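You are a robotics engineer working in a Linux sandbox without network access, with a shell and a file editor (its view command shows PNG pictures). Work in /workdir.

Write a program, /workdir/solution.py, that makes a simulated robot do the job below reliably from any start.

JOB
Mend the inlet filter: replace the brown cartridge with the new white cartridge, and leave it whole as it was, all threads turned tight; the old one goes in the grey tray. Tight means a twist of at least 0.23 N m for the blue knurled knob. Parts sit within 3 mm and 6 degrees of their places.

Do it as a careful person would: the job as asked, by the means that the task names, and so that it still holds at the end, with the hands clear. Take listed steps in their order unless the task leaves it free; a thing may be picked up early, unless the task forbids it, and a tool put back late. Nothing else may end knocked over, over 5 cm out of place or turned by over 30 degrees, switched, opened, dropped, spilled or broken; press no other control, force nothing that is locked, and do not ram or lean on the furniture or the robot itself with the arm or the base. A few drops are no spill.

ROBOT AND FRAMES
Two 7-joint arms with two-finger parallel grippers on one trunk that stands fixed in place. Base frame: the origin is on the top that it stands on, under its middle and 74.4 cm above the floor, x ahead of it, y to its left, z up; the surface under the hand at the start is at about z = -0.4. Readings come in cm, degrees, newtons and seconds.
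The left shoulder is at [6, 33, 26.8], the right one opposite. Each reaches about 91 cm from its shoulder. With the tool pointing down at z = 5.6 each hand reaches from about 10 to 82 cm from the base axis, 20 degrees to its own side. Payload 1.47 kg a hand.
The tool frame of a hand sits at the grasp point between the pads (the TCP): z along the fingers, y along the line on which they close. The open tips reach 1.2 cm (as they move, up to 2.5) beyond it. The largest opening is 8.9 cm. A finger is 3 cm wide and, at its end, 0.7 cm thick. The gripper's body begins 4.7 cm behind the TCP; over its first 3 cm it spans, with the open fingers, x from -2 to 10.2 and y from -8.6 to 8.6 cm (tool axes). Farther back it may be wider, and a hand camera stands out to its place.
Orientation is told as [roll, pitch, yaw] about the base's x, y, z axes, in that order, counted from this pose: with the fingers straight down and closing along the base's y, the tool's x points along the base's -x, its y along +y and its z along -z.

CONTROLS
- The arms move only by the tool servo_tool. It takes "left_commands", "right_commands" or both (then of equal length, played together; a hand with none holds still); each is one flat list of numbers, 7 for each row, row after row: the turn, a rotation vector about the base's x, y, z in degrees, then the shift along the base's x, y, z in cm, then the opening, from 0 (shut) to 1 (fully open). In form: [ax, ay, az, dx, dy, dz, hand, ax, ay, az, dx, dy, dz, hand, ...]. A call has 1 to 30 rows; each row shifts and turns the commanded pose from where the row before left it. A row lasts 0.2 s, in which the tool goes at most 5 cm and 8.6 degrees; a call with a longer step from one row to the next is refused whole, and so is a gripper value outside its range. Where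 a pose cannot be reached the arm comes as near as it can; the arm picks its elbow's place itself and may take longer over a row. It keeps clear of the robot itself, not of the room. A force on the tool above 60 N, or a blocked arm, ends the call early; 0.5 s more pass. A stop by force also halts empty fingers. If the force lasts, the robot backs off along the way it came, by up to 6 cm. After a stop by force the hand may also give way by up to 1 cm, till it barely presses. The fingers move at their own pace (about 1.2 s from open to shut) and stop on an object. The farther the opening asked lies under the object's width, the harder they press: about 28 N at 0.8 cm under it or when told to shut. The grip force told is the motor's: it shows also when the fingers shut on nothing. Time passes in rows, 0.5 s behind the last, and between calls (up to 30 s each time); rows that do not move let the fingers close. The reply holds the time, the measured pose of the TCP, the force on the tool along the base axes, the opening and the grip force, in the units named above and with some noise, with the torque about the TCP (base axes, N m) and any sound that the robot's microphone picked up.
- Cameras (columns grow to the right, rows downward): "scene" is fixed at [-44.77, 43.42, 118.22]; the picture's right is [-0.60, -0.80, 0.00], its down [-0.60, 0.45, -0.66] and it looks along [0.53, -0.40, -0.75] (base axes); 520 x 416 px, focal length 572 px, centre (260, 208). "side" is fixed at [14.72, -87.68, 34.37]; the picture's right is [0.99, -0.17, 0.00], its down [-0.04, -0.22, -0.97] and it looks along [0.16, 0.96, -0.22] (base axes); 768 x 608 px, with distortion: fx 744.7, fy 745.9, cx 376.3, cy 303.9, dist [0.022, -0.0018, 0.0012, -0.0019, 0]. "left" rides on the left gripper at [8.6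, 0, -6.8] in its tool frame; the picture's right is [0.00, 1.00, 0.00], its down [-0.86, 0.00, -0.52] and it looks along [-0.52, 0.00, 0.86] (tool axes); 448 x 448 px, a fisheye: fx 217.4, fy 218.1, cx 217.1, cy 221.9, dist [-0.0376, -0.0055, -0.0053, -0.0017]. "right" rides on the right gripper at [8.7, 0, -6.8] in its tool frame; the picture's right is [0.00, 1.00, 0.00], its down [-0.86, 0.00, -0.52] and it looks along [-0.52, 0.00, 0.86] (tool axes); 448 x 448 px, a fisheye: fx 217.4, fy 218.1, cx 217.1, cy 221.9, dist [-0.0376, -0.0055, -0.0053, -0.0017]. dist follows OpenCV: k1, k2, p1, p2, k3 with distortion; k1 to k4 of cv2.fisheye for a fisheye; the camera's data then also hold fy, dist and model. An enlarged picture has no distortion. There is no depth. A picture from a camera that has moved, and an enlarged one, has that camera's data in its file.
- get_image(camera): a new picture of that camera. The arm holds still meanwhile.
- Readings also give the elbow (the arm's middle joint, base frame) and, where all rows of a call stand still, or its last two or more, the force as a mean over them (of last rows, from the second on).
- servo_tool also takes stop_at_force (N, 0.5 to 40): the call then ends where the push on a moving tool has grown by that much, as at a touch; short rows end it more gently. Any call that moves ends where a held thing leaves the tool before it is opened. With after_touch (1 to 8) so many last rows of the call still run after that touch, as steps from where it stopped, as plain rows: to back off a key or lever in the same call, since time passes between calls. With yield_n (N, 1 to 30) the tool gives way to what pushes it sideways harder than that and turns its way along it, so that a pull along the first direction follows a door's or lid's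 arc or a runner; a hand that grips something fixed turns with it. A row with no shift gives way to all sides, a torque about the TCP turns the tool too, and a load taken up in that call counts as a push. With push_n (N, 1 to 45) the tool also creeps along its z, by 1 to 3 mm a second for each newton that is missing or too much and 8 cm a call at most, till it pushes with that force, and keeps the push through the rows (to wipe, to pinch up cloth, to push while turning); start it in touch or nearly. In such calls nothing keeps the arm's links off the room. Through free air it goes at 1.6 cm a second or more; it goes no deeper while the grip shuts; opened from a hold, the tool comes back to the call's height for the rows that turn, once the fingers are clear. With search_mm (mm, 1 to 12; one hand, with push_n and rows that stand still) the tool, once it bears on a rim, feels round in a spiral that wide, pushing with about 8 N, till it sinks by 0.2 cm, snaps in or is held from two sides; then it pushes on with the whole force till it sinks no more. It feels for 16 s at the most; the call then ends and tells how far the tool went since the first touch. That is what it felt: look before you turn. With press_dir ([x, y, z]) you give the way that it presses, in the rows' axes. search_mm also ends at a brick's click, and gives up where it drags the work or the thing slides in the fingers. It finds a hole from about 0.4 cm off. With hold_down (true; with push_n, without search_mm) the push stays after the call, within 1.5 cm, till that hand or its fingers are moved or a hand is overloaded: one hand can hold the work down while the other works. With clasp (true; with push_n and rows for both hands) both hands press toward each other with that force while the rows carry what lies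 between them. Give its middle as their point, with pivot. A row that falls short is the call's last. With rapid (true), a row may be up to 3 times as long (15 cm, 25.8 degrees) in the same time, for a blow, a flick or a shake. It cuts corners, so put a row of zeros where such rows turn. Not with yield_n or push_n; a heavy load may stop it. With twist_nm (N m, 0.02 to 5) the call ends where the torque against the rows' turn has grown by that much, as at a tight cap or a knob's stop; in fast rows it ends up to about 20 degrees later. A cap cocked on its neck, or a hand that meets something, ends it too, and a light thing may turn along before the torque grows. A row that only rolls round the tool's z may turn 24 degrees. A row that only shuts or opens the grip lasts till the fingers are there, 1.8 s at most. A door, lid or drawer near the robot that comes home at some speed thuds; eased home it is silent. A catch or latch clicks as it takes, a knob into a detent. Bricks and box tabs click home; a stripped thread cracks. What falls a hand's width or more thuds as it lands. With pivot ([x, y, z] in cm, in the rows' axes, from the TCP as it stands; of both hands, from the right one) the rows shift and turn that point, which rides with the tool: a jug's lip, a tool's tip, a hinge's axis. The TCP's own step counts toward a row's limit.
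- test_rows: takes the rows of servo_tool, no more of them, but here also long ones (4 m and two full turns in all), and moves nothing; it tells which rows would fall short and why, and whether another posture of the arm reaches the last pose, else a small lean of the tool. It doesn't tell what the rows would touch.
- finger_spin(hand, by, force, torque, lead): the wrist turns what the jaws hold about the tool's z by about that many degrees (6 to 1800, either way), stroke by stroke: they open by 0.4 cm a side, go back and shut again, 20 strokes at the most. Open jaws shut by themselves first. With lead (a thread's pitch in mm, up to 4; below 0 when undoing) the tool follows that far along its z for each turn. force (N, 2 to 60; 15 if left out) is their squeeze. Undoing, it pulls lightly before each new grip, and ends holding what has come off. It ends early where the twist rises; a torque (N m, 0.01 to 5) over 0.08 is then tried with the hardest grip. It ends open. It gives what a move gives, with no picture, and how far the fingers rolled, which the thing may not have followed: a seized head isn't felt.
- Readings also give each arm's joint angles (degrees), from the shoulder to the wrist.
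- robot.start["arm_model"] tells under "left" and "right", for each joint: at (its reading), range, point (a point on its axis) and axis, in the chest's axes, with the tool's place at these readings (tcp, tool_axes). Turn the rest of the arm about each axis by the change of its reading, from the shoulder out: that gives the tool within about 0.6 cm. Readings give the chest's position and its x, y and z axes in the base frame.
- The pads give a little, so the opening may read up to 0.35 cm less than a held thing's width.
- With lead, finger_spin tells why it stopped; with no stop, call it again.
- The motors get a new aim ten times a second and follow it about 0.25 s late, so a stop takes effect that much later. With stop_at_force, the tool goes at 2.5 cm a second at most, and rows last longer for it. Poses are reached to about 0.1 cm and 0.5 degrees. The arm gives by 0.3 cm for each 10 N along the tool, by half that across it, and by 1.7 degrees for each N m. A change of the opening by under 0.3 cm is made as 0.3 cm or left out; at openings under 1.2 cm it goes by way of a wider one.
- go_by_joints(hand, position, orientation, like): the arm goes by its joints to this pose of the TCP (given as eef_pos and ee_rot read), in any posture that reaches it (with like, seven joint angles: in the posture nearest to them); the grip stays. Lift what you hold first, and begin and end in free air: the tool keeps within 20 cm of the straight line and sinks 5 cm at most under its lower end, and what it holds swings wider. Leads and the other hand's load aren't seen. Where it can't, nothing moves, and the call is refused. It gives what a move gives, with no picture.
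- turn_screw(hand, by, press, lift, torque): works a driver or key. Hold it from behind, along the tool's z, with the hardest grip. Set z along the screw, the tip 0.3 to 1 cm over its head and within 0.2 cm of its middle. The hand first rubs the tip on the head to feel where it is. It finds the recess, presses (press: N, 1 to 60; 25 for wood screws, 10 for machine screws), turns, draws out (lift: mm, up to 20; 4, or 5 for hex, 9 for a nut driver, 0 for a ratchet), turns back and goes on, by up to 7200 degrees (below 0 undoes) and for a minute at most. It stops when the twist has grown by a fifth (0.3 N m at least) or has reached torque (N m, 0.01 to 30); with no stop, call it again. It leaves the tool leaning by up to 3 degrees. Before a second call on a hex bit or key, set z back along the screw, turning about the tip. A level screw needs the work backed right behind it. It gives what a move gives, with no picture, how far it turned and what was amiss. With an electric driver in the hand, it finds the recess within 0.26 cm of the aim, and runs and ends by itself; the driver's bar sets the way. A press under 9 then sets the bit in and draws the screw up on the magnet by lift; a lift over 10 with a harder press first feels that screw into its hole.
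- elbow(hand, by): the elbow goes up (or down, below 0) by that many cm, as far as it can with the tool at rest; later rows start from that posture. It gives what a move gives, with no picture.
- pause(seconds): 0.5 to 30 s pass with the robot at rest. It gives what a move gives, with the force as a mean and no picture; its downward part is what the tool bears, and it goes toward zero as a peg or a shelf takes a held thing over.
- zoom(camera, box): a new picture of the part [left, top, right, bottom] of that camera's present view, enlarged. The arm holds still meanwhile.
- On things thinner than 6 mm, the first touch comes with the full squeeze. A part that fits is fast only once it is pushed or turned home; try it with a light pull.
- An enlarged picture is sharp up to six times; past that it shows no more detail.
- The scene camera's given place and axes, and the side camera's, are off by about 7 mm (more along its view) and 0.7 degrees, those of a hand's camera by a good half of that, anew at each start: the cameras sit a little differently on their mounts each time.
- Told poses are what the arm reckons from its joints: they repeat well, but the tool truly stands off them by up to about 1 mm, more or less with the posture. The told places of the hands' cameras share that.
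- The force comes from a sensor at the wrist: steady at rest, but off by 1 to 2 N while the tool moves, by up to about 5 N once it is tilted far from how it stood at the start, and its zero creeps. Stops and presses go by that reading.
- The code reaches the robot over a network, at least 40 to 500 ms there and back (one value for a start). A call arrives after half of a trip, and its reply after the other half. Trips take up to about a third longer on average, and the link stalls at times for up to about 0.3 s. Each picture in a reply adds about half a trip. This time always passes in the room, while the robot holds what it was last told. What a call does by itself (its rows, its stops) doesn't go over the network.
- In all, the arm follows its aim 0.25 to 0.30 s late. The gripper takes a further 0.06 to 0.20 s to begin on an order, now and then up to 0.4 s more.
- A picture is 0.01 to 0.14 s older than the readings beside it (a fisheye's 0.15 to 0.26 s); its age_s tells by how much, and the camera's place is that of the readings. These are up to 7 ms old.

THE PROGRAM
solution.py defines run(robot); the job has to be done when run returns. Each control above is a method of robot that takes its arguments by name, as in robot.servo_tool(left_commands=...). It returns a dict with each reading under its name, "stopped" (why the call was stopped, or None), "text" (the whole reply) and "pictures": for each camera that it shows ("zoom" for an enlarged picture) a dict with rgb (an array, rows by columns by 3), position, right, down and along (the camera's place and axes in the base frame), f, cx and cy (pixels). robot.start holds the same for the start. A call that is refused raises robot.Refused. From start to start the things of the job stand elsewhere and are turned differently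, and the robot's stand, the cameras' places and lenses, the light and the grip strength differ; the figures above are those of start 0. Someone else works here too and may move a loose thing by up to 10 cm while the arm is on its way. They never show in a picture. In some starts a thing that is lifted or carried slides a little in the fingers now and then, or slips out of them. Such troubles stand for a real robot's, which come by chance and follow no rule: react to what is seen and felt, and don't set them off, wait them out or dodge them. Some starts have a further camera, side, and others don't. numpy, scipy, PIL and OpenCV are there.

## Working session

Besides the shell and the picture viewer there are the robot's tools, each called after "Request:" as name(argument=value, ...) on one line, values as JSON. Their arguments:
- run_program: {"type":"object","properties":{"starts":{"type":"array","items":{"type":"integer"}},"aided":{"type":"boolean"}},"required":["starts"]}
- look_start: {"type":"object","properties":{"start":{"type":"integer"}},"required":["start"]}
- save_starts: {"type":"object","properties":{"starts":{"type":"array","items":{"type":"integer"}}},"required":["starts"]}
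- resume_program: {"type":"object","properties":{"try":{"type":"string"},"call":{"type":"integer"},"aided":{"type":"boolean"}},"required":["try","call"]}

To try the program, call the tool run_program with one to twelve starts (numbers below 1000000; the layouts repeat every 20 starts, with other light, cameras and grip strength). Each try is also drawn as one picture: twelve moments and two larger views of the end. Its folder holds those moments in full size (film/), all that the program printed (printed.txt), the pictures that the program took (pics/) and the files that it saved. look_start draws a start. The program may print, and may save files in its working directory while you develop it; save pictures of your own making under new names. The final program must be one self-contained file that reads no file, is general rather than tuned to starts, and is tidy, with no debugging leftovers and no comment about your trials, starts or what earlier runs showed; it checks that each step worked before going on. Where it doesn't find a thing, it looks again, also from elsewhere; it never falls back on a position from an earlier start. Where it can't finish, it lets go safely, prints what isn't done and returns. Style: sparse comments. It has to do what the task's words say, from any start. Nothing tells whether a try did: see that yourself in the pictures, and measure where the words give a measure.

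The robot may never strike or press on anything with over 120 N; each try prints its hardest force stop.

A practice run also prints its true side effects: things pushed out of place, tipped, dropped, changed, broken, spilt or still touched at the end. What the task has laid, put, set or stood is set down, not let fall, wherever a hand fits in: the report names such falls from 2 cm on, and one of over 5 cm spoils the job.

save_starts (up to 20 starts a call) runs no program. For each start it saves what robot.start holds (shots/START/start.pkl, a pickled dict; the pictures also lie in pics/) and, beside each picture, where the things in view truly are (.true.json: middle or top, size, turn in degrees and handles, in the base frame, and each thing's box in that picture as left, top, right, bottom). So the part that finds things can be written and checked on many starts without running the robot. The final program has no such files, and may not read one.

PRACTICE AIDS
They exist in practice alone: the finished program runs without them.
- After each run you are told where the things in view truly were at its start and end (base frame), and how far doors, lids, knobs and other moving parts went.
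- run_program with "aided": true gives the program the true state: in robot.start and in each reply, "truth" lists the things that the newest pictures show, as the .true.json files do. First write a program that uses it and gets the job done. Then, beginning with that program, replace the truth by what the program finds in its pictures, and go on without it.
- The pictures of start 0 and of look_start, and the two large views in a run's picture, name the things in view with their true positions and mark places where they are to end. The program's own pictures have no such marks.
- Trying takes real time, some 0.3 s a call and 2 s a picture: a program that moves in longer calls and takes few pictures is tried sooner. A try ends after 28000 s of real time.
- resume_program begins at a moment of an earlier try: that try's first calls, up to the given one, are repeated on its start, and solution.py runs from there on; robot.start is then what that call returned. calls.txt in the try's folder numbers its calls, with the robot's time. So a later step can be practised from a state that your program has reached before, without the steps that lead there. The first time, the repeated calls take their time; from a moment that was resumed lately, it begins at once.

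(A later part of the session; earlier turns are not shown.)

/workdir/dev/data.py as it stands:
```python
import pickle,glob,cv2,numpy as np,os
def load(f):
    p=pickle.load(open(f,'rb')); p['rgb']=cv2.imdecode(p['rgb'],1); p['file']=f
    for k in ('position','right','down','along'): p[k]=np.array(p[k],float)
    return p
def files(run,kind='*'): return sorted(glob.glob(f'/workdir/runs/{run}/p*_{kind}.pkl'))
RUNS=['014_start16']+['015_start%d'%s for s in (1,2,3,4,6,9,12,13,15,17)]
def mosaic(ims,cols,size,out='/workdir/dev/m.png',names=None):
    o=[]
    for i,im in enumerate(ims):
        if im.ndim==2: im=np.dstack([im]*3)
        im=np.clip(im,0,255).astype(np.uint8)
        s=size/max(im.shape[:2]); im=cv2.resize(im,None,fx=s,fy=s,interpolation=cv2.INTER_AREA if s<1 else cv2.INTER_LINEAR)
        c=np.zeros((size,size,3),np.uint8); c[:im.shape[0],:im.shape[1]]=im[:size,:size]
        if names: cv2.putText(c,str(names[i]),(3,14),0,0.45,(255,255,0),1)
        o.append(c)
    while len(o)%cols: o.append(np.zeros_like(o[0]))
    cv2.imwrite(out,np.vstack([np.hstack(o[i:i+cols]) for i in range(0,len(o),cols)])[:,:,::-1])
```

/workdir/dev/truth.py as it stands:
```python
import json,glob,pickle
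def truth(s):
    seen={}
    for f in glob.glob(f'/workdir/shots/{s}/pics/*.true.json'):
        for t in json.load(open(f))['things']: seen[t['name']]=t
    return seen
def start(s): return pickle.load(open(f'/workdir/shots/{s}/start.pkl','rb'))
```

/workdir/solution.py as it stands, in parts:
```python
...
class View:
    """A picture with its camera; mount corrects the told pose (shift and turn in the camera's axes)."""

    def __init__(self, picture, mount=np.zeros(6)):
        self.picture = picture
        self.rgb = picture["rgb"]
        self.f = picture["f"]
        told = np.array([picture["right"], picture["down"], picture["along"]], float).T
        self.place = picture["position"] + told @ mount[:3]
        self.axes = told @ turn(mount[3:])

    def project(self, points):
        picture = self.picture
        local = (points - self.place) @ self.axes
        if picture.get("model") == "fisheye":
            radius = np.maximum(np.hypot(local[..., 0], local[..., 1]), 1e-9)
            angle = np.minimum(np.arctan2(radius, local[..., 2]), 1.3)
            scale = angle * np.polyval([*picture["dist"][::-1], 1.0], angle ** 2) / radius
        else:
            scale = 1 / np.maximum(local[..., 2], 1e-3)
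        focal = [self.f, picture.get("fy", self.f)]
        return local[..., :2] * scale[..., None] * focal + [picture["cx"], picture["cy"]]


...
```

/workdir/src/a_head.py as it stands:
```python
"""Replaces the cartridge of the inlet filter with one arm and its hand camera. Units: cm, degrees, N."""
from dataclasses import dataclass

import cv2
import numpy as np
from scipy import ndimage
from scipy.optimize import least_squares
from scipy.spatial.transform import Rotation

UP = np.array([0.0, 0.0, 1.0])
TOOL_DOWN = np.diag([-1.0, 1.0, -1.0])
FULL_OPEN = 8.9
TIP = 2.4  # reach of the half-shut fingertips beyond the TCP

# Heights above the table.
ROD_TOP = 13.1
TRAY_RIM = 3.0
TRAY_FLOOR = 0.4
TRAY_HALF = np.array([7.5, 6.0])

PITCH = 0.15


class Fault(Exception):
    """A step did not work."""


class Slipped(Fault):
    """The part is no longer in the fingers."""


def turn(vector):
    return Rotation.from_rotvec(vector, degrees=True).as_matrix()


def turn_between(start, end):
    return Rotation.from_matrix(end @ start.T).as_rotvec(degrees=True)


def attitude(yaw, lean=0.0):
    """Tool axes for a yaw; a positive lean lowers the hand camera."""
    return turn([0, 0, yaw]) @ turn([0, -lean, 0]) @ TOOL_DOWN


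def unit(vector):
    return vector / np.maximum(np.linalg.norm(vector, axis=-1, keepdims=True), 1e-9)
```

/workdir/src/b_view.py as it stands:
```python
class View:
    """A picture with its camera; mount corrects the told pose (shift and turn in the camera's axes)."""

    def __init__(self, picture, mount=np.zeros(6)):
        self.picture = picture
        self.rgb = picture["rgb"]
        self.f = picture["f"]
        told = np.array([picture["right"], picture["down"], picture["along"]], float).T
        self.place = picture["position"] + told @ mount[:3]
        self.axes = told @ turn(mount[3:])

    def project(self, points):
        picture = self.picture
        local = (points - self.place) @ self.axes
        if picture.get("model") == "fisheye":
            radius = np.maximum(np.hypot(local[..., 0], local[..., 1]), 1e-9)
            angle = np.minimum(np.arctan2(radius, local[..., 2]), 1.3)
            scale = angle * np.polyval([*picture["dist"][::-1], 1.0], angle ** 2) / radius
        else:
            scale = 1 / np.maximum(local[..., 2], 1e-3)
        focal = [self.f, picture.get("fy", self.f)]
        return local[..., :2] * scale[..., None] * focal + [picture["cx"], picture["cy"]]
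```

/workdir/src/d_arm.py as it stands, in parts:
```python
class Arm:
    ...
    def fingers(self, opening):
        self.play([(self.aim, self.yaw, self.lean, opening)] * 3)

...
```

```bash
cd /workdir/dev && python - <<'EOF'
from data import *
ims=[];names=[]
for r in RUNS:
    fs=files(r,'left')
    ims.append(load(fs[3])['rgb']); names.append(r)
mosaic(ims,4,448,names=names)
EOF
```

```text
(no output)
```

View /workdir/dev/m.png

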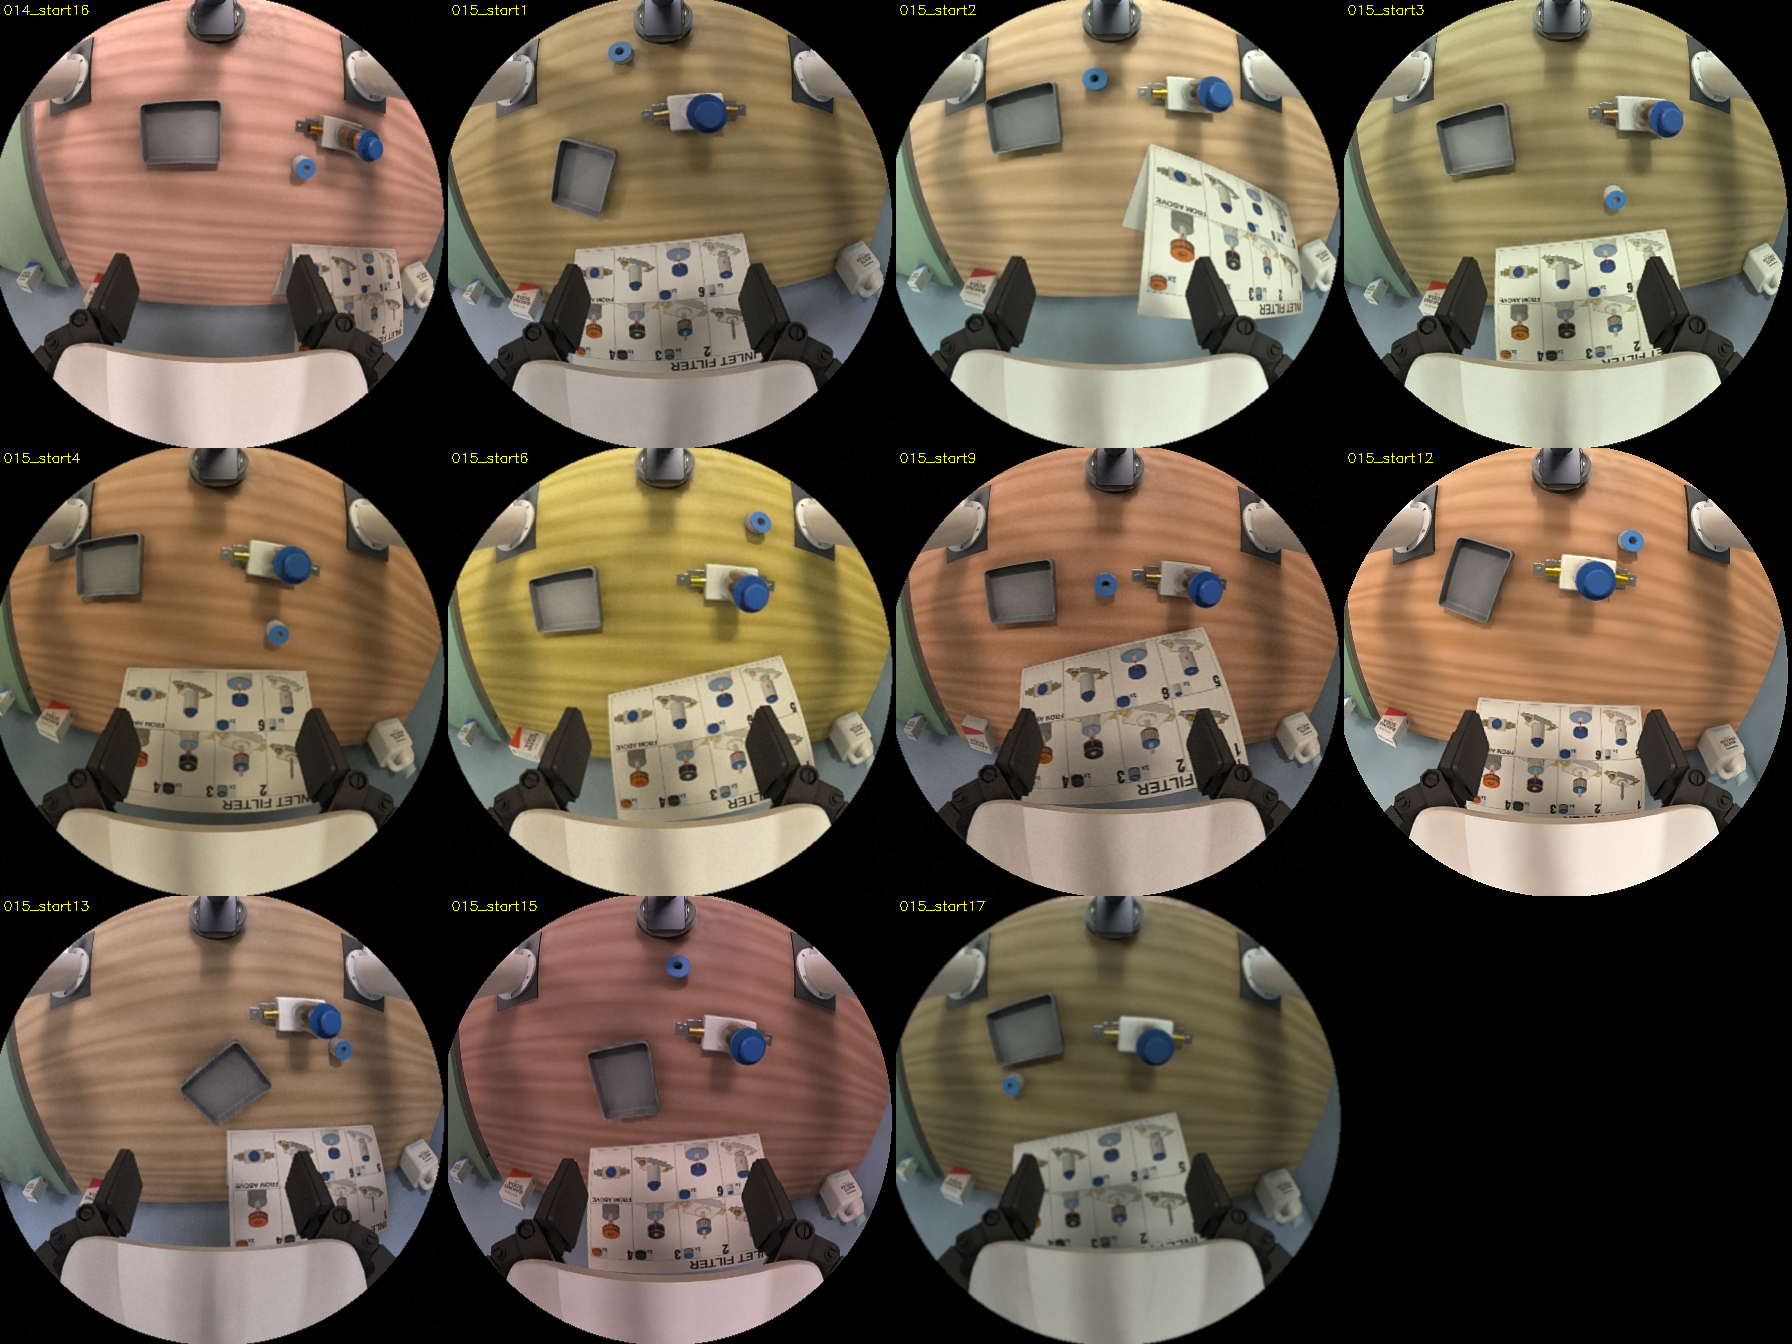

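```bash
cd /workdir/dev && python - <<'EOF'
from truth import *
import numpy as np
for s in range(20):
    T=truth(s); z0=T['leaflet']['foot_top_z'][0]
    g=lambda n,k='centre': T[n][k] if n in T else [0,0,0]
    print(s,[round(g(n,'foot_top_z')[0]-z0,1) for n in ('brown cartridge','black carbon ring','orange softener ring')],'F',g('blue knurled knob')[:2],'W',g('white cartridge')[:2],'T',g('grey tray')[:2],'L',T['leaflet']['centre'][:2],T['leaflet']['yaw'],z0)
EOF
cat > stat.py <<'EOF'
from data import *
exec(open('../src/a_head.py').read()+open('../src/b_view.py').read())
N={'knob':('blue knurled knob',0.8,1.8),'bowl':('clear filter bowl',1.9,9.3),'orange':('orange softener ring',1.45,1.7),'black':('black carbon ring',1.45,2.4),'old':('brown cartridge',1.45,3.6),'new':('white cartridge',1.45,3.6)}
for r in RUNS:
    acc={k:[] for k in N}; tab=[]
    for f in files(r,'left')[4:]:
        p=load(f); v=View(p); im=np.log(p['rgb'].astype(np.float32)+8)
        w=np.median(im[395:430,150:290].reshape(-1,3),0); im=im-w
        t=np.median(im[40:260,100:340].reshape(-1,3),0); tab.append(t)
        tcp=np.array(p['read']['left_eef_pos'])
        for k,(n,rr,h) in N.items():
            if n not in p['truth']: continue
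            c=np.array(p['truth'][n]['centre'])+[0,0,h/2]
            if np.linalg.norm((c-tcp)[:2])>1 or tcp[2]-c[2]<3: continue
            a=np.linspace(0,6.28,24); px=v.project(c+np.c_[np.cos(a),np.sin(a),0*a]*rr).round().astype(int)
            m=np.median(im[px[:,1],px[:,0]],0); acc[k].append([m[0]-m[1],m[2]-m[1],m.mean()-t.mean()])
    t=np.array(tab); t=np.c_[t[:,0]-t[:,1],t[:,2]-t[:,1],t.mean(1)]
    print(r[4:].ljust(7),'T',np.round(np.median(t,0),2),*[k[:3]+str(np.round(np.median(a,0),2)) for k,a in acc.items() if a])
EOF
mv stat.py colstat.py; python colstat.py | sed 's/  */ /g'
```

```text
0 [3.5, 7.1, 9.5] F [20.9, 8.9] W [13.1, -2.1] T [26.7, -22.6] L [55.5, 21.9] -76.0 -0.4
1 [3.5, 7.1, 9.5] F [19.2, 5.8] W [7.3, -7.4] T [31.5, -17.0] L [58.2, -1.3] -84.0 -0.5
2 [3.5, 7.1, 9.5] F [15.5, 14.6] W [13.5, -2.9] T [19.4, -17.3] L [41.0, 24.6] -106.0 -0.5
3 [3.5, 7.1, 9.5] F [19.2, 14.9] W [36.5, 10.7] T [24.3, -16.7] L [57.7, 6.0] -82.0 -0.2
4 [3.5, 7.1, 9.5] F [19.8, 10.2] W [33.9, 11.6] T [19.0, -21.8] L [53.1, -0.6] -91.0 -0.9
5 [3.5, 7.1, 9.5] F [24.4, 18.4] W [27.3, 2.7] T [24.1, -13.7] L [49.3, 12.7] -97.0 -0.2
6 [3.5, 7.1, 9.5] F [23.8, 12.1] W [11.1, 16.8] T [26.3, -19.9] L [53.9, 8.9] -75.0 -0.1
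7 [3.5, 7.1, 9.5] F [18.8, 17.1] W [10.0, 6.2] T [0, 0] L [44.7, 27.5] -83.0 -0.7
8 [3.5, 7.1, 9.5] F [27.1, 18.1] W [24.8, -1.8] T [25.5, -13.9] L [59.9, 14.7] -88.0 0.0
9 [3.5, 7.1, 9.5] F [22.3, 13.4] W [23.8, -1.5] T [24.4, -18.6] L [46.8, 1.2] -75.0 -0.3
10 [3.5, 7.1, 9.5] F [25.3, 9.0] W [12.4, 4.2] T [25.9, -23.0] L [60.7, 18.4] -112.0 -0.1
11 [3.5, 7.1, 9.5] F [23.2, 12.9] W [15.5, 7.8] T [27.5, -18.9] L [56.9, 18.6] -77.0 -0.8
12 [3.5, 7.1, 0.9] F [21.9, 4.7] W [14.9, 12.5] T [21.7, -16.9] L [62.1, -0.9] -94.0 -0.9
13 [3.5, 7.1, 9.5] F [19.6, 16.1] W [25.3, 25.9] T [34.8, 2.0] L [55.7, 24.0] -88.0 -0.2
14 [3.5, 7.1, 9.5] F [26.6, 7.1] W [35.7, 1.0] T [24.9, -24.9] L [60.5, -6.0] -114.0 -0.4
15 [3.5, 7.1, 9.5] F [24.2, 11.7] W [11.9, 2.0] T [33.8, -8.1] L [59.0, 2.9] -84.0 -0.5
16 [3.5, 7.1, 9.5] F [21.9, 25.3] W [29.7, 17.2] T [23.2, -6.7] L [61.5, 38.1] -96.0 -0.7
17 [3.5, 7.1, 9.5] F [24.8, 5.9] W [34.0, -21.6] T [22.7, -17.7] L [56.4, -4.0] -76.0 -0.5
18 [3.5, 7.1, 9.5] F [22.9, 12.1] W [27.4, 0.7] T [21.7, -12.9] L [46.5, 15.4] -86.0 -0.9
19 [3.5, 7.1, 9.5] F [23.1, 6.0] W [23.4, -8.9] T [22.5, -26.0] L [48.1, -6.2] -114.0 -1.0
start16 T [ 0.17 -0.02 -0.02] kno[-0.56 0.55 -0.6 ] bow[-0.64 0.52 -0.55] ora[ 0.54 -0.94 -0.44] bla[-0.11 0.1 -1.15] old[-0.2 0.17 -0.09] new[-0.51 0.36 -0.3 ]
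start1 T [ 0.09 -0.23 -0.35] kno[-0.48 0.57 -0.8 ] bow[-0.48 0.59 -0.75] ora[ 0.47 -0.55 -0.61] bla[-0.08 0.11 -1.02] old[-0.13 0.13 -0.23] new[-0.51 0.39 -0.27]
start2 T [ 0.13 -0.12 -0.18] kno[-0.54 0.55 -0.7 ] bow[-0.49 0.5 -0.71] ora[ 0.47 -0.35 -0.46] bla[-0.07 0.07 -1.1 ] old[-0.14 0.08 -0.01] new[-0.56 0.36 -0.29]
start3 T [ 0.06 -0.19 -0.15] kno[-0.4 0.57 -0.86] bow[-0.45 0.66 -0.57] ora[ 0.47 -1.08 -0.46] bla[-0.09 0.13 -1.14] old[-0.1 0.15 -0.09] new[-0.51 0.48 -0.21]
start4 T [ 0.18 -0.17 -0.26] kno[-0.63 0.63 -0.71] bow[-0.69 0.56 -0.59] ora[ 0.57 -1.22 -0.42] bla[-0.1 0.14 -1.12]
start6 T [ 0.06 -0.45 -0.2 ] kno[-0.49 0.6 -0.78] bow[-0.51 0.6 -0.68] ora[ 0.55 -0.79 -0.48] bla[-0.09 0.13 -0.85] old[-0.11 0.13 -0.13] new[-0.44 0.47 -0.35]
start9 T [ 0.22 -0.15 -0.19] kno[-0.44 0.68 -0.84] bow[-0.56 0.63 -0.48] ora[ 0.55 -0.76 -0.53] bla[-0.08 0.07 -1. ] old[-0.14 0.13 -0.19] new[-0.55 0.5 -0.15]
start12 T [ 0.21 -0.23 -0.22] kno[-0.42 0.54 -0.79] bow[-0.59 0.6 -0.77] ora[ 0.59 -0.89 -0.53] bla[-0.14 0.12 -1.08] old[-0.18 0.14 -0.1 ] new[-0.66 0.42 -0.26]
start13 T [ 0.12 -0.14 -0.2 ] kno[-0.49 0.5 -0.32] bow[-0.57 0.58 -0.68] ora[ 0.5 -0.59 -0.46] bla[-0.07 0.08 -0.91] old[-0.18 0.12 -0.26] new[-0.56 0.31 -0.35]
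start15 T [ 0.21 -0.05 -0.3 ] kno[-0.48 0.6 -0.31] bow[-0.63 0.55 -0.57] ora[ 0.5 -0.93 -0.53] bla[-0.08 0.09 -0.92] old[-0.19 0.16 -0.23] new[-0.52 0.47 -0.07]
start17 T [ 0.07 -0.23 -0.34] kno[-0.34 0.47 -0.76] bow[-0.49 0.47 -0.75] ora[ 0.51 -0.88 -0.44] bla[-0.06 0.08 -0.84] old[-0.13 0.14 -0.17] new[-0.5 0.39 0.05]
```

```bash
cd /workdir && cat > src/a_head.py <<'EOF'
"""Replaces the cartridge of the inlet filter, guided by the hand cameras and by touch. Units: cm, degrees, N."""
from dataclasses import dataclass

import cv2
import numpy as np
from scipy import ndimage
from scipy.optimize import least_squares
from scipy.spatial.transform import Rotation

UP = np.array([0.0, 0.0, 1.0])
TOOL_DOWN = np.diag([-1.0, 1.0, -1.0])
FULL_OPEN = 8.9
TIP = 2.4  # reach of the half-shut fingertips beyond the TCP

ROD_TOP = 13.1  # heights count from the table
TRAY_RIM = 3.0
TRAY_FLOOR = 0.4
TRAY_HALF = np.array([7.5, 6.0])
PITCH = 0.15


@dataclass(frozen=True)
class Part:
    name: str
    radius: float
    height: float
    seat: float  # height of its foot in the whole filter
    depth: float  # how far below its top the fingertips take it
    hue: str
    contrast: float  # least step in that hue against the table
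    mark: tuple  # (radius, height) of the circles that bound its piece of that hue


KNOB = Part("knob", 1.8, 1.8, 12.1, 1.5, "blue", 0.7, ((1.77, 0.0), (1.77, 1.45), (1.5, 1.8)))
BOWL = Part("bowl", 2.85, 9.3, 2.8, 2.4, "blue", 0.7, ((2.85, 8.9), (2.85, 9.15), (2.7, 9.3)))
ORANGE = Part("orange ring", 2.1, 1.7, 9.5, 1.5, "orange", 0.4, ((2.1, 0.05), (2.1, 1.65)))
BLACK = Part("black ring", 2.1, 2.4, 7.1, 2.1, "black", 0.6, ((2.1, 0.05), (2.1, 2.35)))
OLD = Part("brown cartridge", 2.1, 3.6, 3.5, 0.9, "blue", 0.3, ((2.1, 3.33), (2.1, 3.6)))
NEW = Part("white cartridge", 2.1, 3.6, 3.5, 0.9, "blue", 0.7, ((2.1, 3.33), (2.1, 3.6)))


class Fault(Exception):
    """A step did not work."""


class Slipped(Fault):
    """The part is no longer in the fingers."""


def turn(vector):
    return Rotation.from_rotvec(vector, degrees=True).as_matrix()


def turn_between(start, end):
    return Rotation.from_matrix(end @ start.T).as_rotvec(degrees=True)


def attitude(yaw, lean=0.0):
    """Tool axes for a yaw; a positive lean lowers the hand camera."""
    return turn([0, 0, yaw]) @ turn([0, -lean, 0]) @ TOOL_DOWN


def length(vectors):
    return np.linalg.norm(vectors, axis=-1)


def unit(vectors):
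    return vectors / np.maximum(length(vectors), 1e-9)[..., None]
EOF
cat > src/b_view.py <<'EOF'


class View:
    """A picture with its camera; mount corrects the told pose (shift and turn in the camera's axes)."""

    def __init__(self, picture, mount):
        self.picture = picture
        self.f = picture["f"]
        light = np.log(cv2.GaussianBlur(picture["rgb"].astype(np.float32), (0, 0), 0.6) + 10)
        red, green, blue = np.moveaxis(light, 2, 0)
        self.light = light
        self.hues = {"blue": blue - red, "orange": 1.5 * red - 1.2 * green - 0.3 * blue, "black": -light.max(2)}
        self.remount(mount)

    def remount(self, mount):
        told = np.array([self.picture[name] for name in ("right", "down", "along")], float).T
        self.mount = mount
        self.place = self.picture["position"] + told @ mount[:3]
        self.axes = told @ turn(mount[3:])

    def project(self, points):
        picture = self.picture
        local = (points - self.place) @ self.axes
        if picture.get("model") == "fisheye":
            radius = np.maximum(length(local[..., :2]), 1e-9)
            angle = np.minimum(np.arctan2(radius, local[..., 2]), 1.3)
            scale = angle * np.polyval([*picture["dist"][::-1], 1.0], angle ** 2) / radius
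        else:
            scale = 1 / np.maximum(local[..., 2], 0.1)
        focal = [self.f, picture.get("fy", self.f)]
        return local[..., :2] * scale[..., None] * focal + [picture["cx"], picture["cy"]]


def sample(image, pixels, outside=np.nan):
    return ndimage.map_coordinates(image, [pixels[..., 1], pixels[..., 0]], order=1, cval=outside)


@dataclass
class Pose:
    centre: np.ndarray
    axis: np.ndarray
    match: float = 0.0  # share of the outline that the pictures bear out


def frame(axis):
    across = unit(np.cross(axis, [0.6, 0.48, 0.64]))
    return np.array([across, np.cross(axis, across), axis]).T


def outline(view, part, centre, axes, count=80):
    """Points on the silhouette of a part's mark in its own frame, their pixels and outward normals."""
    angle = np.linspace(0, 2 * np.pi, 90, endpoint=False)
    cloud = np.vstack([np.c_[r * np.cos(angle), r * np.sin(angle), np.full(90, z - part.height / 2)]
                       for r, z in part.mark])
    pixels = view.project(centre + cloud @ axes.T)
    hull = cv2.convexHull(pixels.astype(np.float32), returnPoints=False)[:, 0]
    hull = np.append(hull, hull[0])
    arc = np.r_[0, np.cumsum(length(np.diff(pixels[hull], axis=0)))]
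    stations = np.linspace(0, arc[-1], count, endpoint=False)
    points = np.stack([np.interp(stations, arc, column) for column in cloud[hull].T], 1)
    pixels = view.project(centre + points @ axes.T)
    along = unit(np.roll(pixels, -1, 0) - np.roll(pixels, 1, 0))
    return points, pixels, along[:, ::-1] * [1, -1]


def edges(view, part, centre, axes, reach):
    """Pairs the outline with the places near it where the part's hue falls off."""
    points, pixels, normals = outline(view, part, centre, axes)
    scale = view.f / length(centre + axes @ points.mean(0) - view.place)
    gap, tolerance = max(1.2, 0.05 * scale), max(1.0, 0.06 * scale)
    steps = np.linspace(-1, 1, 61)
    lines = pixels[:, None] + normals[:, None] * steps[:, None] * max(reach * scale, 2 * tolerance)
    hue = view.hues[part.hue]
    fall = np.nan_to_num(sample(hue, lines - gap * normals[:, None]) - sample(hue, lines + gap * normals[:, None]))
    best = np.arange(len(points)), np.argmax(fall * (1 - 0.4 * steps ** 2), 1)
    clear = fall[best] > 0.3 * part.contrast
    return points[clear], lines[best][clear], normals[clear] / tolerance


def fit(views, part, guess, shift=(3, 3, 0), tilt=(0, 0, 0), mount=(0,) * 6, reach=0.8):
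    """Lays a part's outline on the pictures; shift, tilt and mount tell how unsure each figure is."""
    spread = np.r_[shift, tilt, mount].astype(float)
    free = np.diag(spread)[:, spread > 0]
    first_axes, first_mount = frame(guess.axis), views[0].mount

    def posed(values):
        change = free @ values
        if any(mount):
            for view in views:
                view.remount(first_mount + change[6:])
        return guess.centre + change[:3], turn(change[3:6]) @ first_axes

    def misses(values, pairs):
        centre, axes = posed(values)
        return np.concatenate([((view.project(centre + points @ axes.T) - found) * normals).sum(1)
                               for view, (points, found, normals) in zip(views, pairs)])

    def costs(values, pairs, width):
        miss = misses(values, pairs) / width
        return np.r_[np.sign(miss) * np.sqrt(np.log1p(miss ** 2)), values]

    values = np.zeros(free.shape[1])
    for span, width in ((reach, 3.0), (reach / 2, 1.5), (reach / 4, 0.7), (0, 0.5)):
        pairs = [edges(view, part, *posed(values), span) for view in views]
        values = least_squares(costs, values, args=(pairs, width), max_nfev=12).x
    centre, axes = posed(values)
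    return Pose(centre, axes[:, 2], np.sum(np.abs(misses(values, pairs)) < 1) / (80 * len(views)))
EOF
cat >> dev/data.py <<'EOF'
def src(*names):
    return ''.join(open('/workdir/src/'+n+'.py').read() for n in names)
NAME={'knob':'blue knurled knob','bowl':'clear filter bowl','orange ring':'orange softener ring','black ring':'black carbon ring','brown cartridge':'brown cartridge','white cartridge':'white cartridge'}
EOF
cat > dev/t_cal.py <<'EOF'
from data import *
import time
exec(src('a_head','b_view'))
np.set_printoptions(precision=2,suppress=True,linewidth=170)
def calib(r):
    ps=[load(f) for f in files(r,'zoom')[:4]]
    vs=[View(p,np.zeros(6)) for p in ps]
    c=np.array(ps[0]['truth']['clear filter bowl']['centre']); c[2]=ps[0]['truth']['clear filter bowl']['foot_top_z'][1]-4.65
    P=fit(vs,BOWL,Pose(c+[0.3,-0.3,0],UP),(2,2,0.05),mount=(.3,.3,.3,.4,.4,.4),reach=1.0)
    return vs,P,c
def draw(v,part,P,im=None):
    im=v.picture['rgb'].copy() if im is None else im
    for q in outline(v,part,P.centre,frame(P.axis))[1]: cv2.circle(im,tuple(int(round(x*4)) for x in q),4,(0,255,0),-1,shift=2)
    return im
if __name__=='__main__':
    M={}
    for r in RUNS:
        t=time.time(); vs,P,c=calib(r); M[r]=(vs[0].mount,P.centre)
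        print(r,P.centre-c,round(P.match,2),vs[0].mount,round(time.time()-t,1),[ (fit([v],BOWL,P,reach=0.2).centre-P.centre)[:2] for v in vs])
    pickle.dump(M,open('mounts.pkl','wb'))
    mosaic([draw(v,BOWL,P) for v in vs],2,640)
EOF
cd dev && python t_cal.py | sed 's/array//g'
```

```text
014_start16 [ 0.09  0.04 -0.02] 0.88 [ 0.36  0.17 -0.39 -0.62 -0.13 -0.39] 0.1 [([-0.,  0.]), ([0., 0.]), ([0., 0.]), ([ 0., -0.])]
015_start1 [ 0.09 -0.01 -0.03] 0.91 [-0.07 -0.05 -0.35  0.15  0.52  0.03] 0.1 [([ 0.01, -0.01]), ([0., 0.]), ([-0.01, -0.01]), ([-0.01,  0.01])]
015_start2 [-0.   -0.01  0.06] 0.84 [ 0.28  0.2  -0.24 -0.28 -0.26 -0.05] 0.1 [([0.  , 0.01]), ([-0., -0.]), ([-0.,  0.]), ([0., 0.])]
015_start3 [ 0.02  0.02 -0.09] 0.87 [-0.18  0.17 -0.13 -0.15  0.7  -0.28] 0.1 [([ 0.  , -0.02]), ([0., 0.]), ([-0.01, -0.  ]), ([-0.  ,  0.01])]
015_start4 [ 0.    0.04 -0.04] 0.93 [-0.03  0.13  0.26 -0.06  0.01 -0.42] 0.1 [([ 0., -0.]), ([0., 0.]), ([-0., -0.]), ([-0.,  0.])]
015_start6 [-0.08  0.01 -0.03] 0.91 [-0.1   0.21  0.18 -0.08  0.01  0.66] 0.1 [([ 0.01, -0.  ]), ([-0.,  0.]), ([-0.01, -0.  ]), ([-0.01,  0.  ])]
015_start9 [ 0.05  0.03 -0.01] 0.88 [-0.   -0.05 -0.84 -0.17 -0.26 -0.47] 0.1 [([-0.  ,  0.01]), ([ 0., -0.]), ([ 0., -0.]), ([-0., -0.])]
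015_start12 [ 0.04  0.05 -0.08] 0.89 [-0.13 -0.04 -0.23  0.18  0.11 -0.19] 0.1 [([ 0., -0.]), ([0., 0.]), ([-0., -0.]), ([-0.,  0.])]
015_start13 [-0.02  0.07 -0.02] 0.92 [ 0.3   0.27 -0.91 -0.07 -0.05 -1.  ] 0.1 [([-0.01,  0.02]), ([ 0., -0.]), ([0.01, 0.  ]), ([-0.  , -0.01])]
015_start15 [-0.02  0.07 -0.01] 0.92 [ 0.09 -0.03  0.16 -0.15 -0.07 -0.11] 0.1 [([0.  , 0.01]), ([0., 0.]), ([ 0., -0.]), ([-0.01,  0.  ])]
015_start17 [-0.07 -0.03  0.03] 0.91 [ 0.01 -0.05 -1.21 -0.52 -0.09  0.19] 0.1 [([0.  , 0.01]), ([ 0., -0.]), ([ 0., -0.]), ([-0., -0.])]
```

View /workdir/dev/m.png

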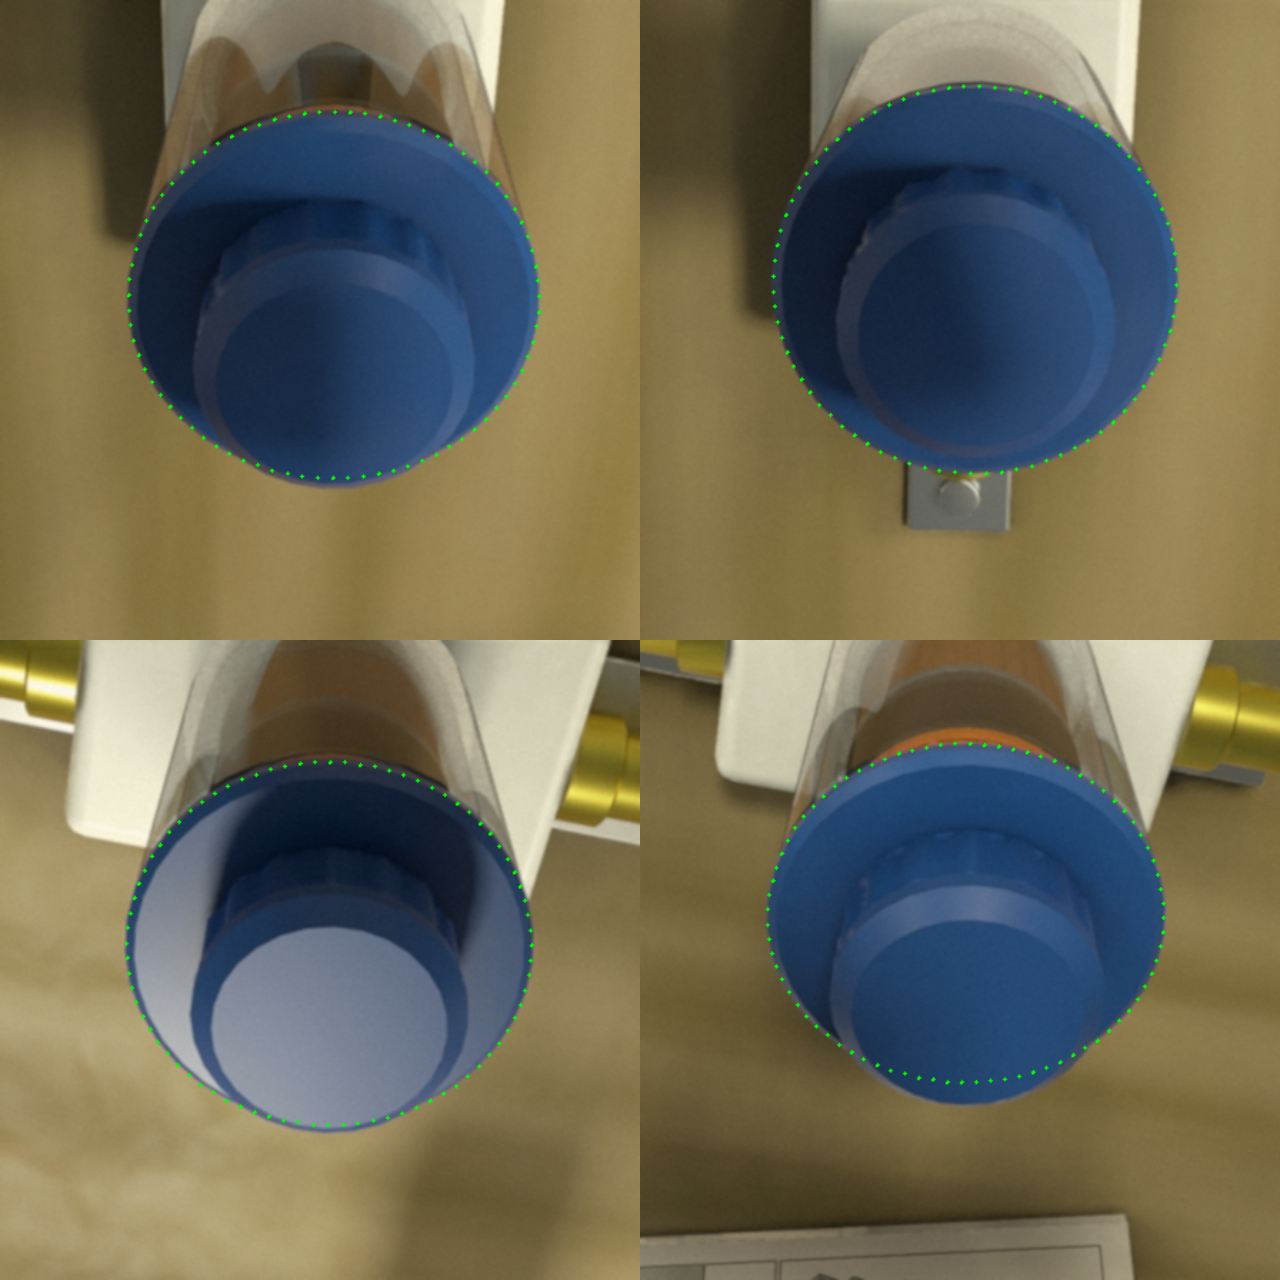

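```bash
cd /workdir/dev && sed -i 's/mount=(.3,.3,.3,.4,.4,.4)/mount=(.25,.25,.6,.4,.4,.4)/; s/(2,2,0.05)/(2,2,0.01)/' t_cal.py && python t_cal.py >/dev/null && cat > t_zoom.py <<'EOF'
from t_cal import *
M=pickle.load(open('mounts.pkl','rb'))
seq=[(KNOB,'lifted')]+[(p,t) for p in (BOWL,ORANGE,BLACK,OLD) for t in ('stack','lifted')]+[(p,t) for p in (NEW,BLACK,ORANGE,BOWL,KNOB) for t in ('table','gripped','over','seated')]
res={}; ims={}
for r in RUNS:
    for (part,tag),f in zip(seq,files(r,'zoom')[4:]):
        p=load(f); v=View(p,M[r][0]); t=p['truth'][NAME[part.name]]
        c=np.array(t['centre']); c[2]=np.mean(t['foot_top_z'])
        P=fit([v],part,Pose(c,UP),(2,2,0),reach=0.5); Q=fit([v],part,Pose(c,UP),(2,2,2),reach=0.5)
        S=fit([v],part,Pose(c,UP),(2,2,0.1),(10,10,0),reach=0.5)
        R=Rotation.from_euler('xyz',p['read']['left_ee_rot'],degrees=True).as_matrix()@TOOL_DOWN
        res.setdefault((part.name,tag),[]).append([*(R.T@(P.centre-c))[:2],P.match,(Q.centre-c)[2],Q.match,*np.degrees(R.T@S.axis)[:2]])
        ims.setdefault((part.name,tag),[]).append((P.match,draw(v,part,P),r))
for k,a in res.items():
    a=np.array(a); print(k[0][:6].ljust(6),k[1].ljust(7),len(a),'med',np.median(a,0),'sd',a.std(0),'minmatch',a[:,2].min().round(2))
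w=[min(v,key=lambda x:x[0]) for v in ims.values()]
mosaic([x[1] for x in w],6,300,names=[f'{k[1]} {x[2][9:]} {x[0]:.2f}' for k,x in zip(ims,w)])
EOF
python t_zoom.py
```

```text
knob   lifted  11 med [-0.04  0.02  0.61 -0.01  0.6   3.4  -0.93] sd [0.06 0.04 0.04 0.09 0.03 2.16 0.71] minmatch 0.54
bowl   stack   11 med [-0.02 -0.03  1.   -0.02  1.    0.3  -0.02] sd [0.03 0.07 0.01 0.03 0.   0.37 0.38] minmatch 0.98
bowl   lifted  11 med [-0.05 -0.02  0.96  0.03  0.96  0.37  0.23] sd [0.07 0.07 0.02 0.04 0.01 0.3  0.4 ] minmatch 0.92
orange stack   11 med [ 0.   -0.02  0.95  0.    0.95  1.22  0.06] sd [0.03 0.07 0.01 0.03 0.01 0.38 0.46] minmatch 0.92
orange lifted  11 med [-0.03  0.03  0.94  0.08  0.91  2.17 -0.25] sd [0.06 0.05 0.02 0.03 0.02 0.36 0.41] minmatch 0.88
black  stack   11 med [-0.05 -0.01  0.84 -0.12  0.91 -4.56 -0.33] sd [0.04 0.05 0.04 0.04 0.03 1.41 0.32] minmatch 0.78
black  lifted  11 med [-0.01  0.02  0.93  0.05  0.93  1.17 -0.09] sd [0.06 0.07 0.04 0.05 0.02 0.76 0.42] minmatch 0.82
brown  stack   11 med [-0.   -0.    0.81 -0.11  0.8   0.2  -0.13] sd [0.03 0.05 0.03 0.23 0.08 0.73 0.56] minmatch 0.74
brown  lifted  11 med [ 0.   -0.    0.97 -0.08  0.99  0.41 -0.  ] sd [0.04 0.06 0.03 0.04 0.03 0.34 0.37] minmatch 0.89
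white  table   10 med [ 0.02 -0.01  1.   -0.12  1.   -1.03  0.17] sd [0.03 0.04 0.   0.03 0.   0.38 0.37] minmatch 1.0
white  gripped 10 med [-0.    0.03  0.99 -0.09  1.    0.41  0.03] sd [0.06 0.06 0.02 0.04 0.01 0.28 0.35] minmatch 0.92
white  over    10 med [-0.03 -0.    1.   -0.06  1.    0.35  0.1 ] sd [0.08 0.05 0.02 0.05 0.01 0.24 0.36] minmatch 0.92
white  seated  10 med [-0.03  0.02  0.89 -0.14  0.89 -0.72  0.11] sd [0.04 0.04 0.   0.02 0.   0.34 0.31] minmatch 0.88
black  table   9 med [ 0.02 -0.    0.97  0.    0.97  1.93 -0.09] sd [0.06 0.03 0.02 0.04 0.02 0.71 0.41] minmatch 0.92
black  gripped 9 med [-0.02 -0.    0.86  0.12  0.85  1.87 -0.32] sd [0.09 0.06 0.05 0.04 0.04 0.9  0.5 ] minmatch 0.72
black  over    9 med [-0.06 -0.01  0.89  0.05  0.93  1.14  0.06] sd [0.06 0.06 0.05 0.05 0.03 0.61 0.43] minmatch 0.81
black  seated  9 med [ 0.03  0.    0.93 -0.02  0.93 -0.06 -0.18] sd [0.05 0.03 0.02 0.04 0.02 0.83 0.59] minmatch 0.88
orange table   9 med [0.01 0.01 1.   0.03 1.   0.45 0.01] sd [0.05 0.04 0.01 0.04 0.01 0.48 0.41] minmatch 0.99
orange gripped 9 med [-0.    0.01  0.91  0.05  0.91  1.71  0.23] sd [0.07 0.03 0.04 0.03 0.05 0.57 0.59] minmatch 0.84
orange over    9 med [ 0.   -0.01  0.95  0.05  0.94  1.92  0.07] sd [0.06 0.06 0.03 0.03 0.05 0.3  0.37] minmatch 0.89
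orange seated  9 med [ 0.03  0.01  0.95 -0.01  0.94  1.18  0.02] sd [0.05 0.04 0.01 0.03 0.01 0.5  0.48] minmatch 0.92
bowl   table   9 med [-0.01  0.02  1.   -0.01  1.    0.18  0.14] sd [0.03 0.04 0.01 0.03 0.01 0.45 0.52] minmatch 0.96
bowl   gripped 9 med [-0.    0.    0.97  0.02  0.97  0.09  0.13] sd [0.06 0.05 0.02 0.03 0.02 0.3  0.43] minmatch 0.92
bowl   over    8 med [-0.07 -0.02  0.96  0.04  0.96  0.3   0.28] sd [0.06 0.07 0.02 0.03 0.02 0.37 0.38] minmatch 0.92
bowl   seated  8 med [ 0.01  0.03  0.99 -0.02  1.    0.32 -0.01] sd [0.05 0.06 0.01 0.02 0.01 0.4  0.39] minmatch 0.98
knob   table   8 med [-0.01  0.02  0.96  0.13  0.96 -0.23 -0.06] sd [0.05 0.03 0.02 0.04 0.01 0.62 0.71] minmatch 0.91
knob   gripped 8 med [-0.02 -0.02  0.81  0.02  0.82  1.92 -0.79] sd [0.07 0.05 0.05 0.03 0.05 1.22 0.82] minmatch 0.74
knob   over    8 med [-0.01  0.02  0.75  0.01  0.75  0.4   1.08] sd [0.08 0.07 0.04 0.06 0.05 1.22 1.1 ] minmatch 0.68
```

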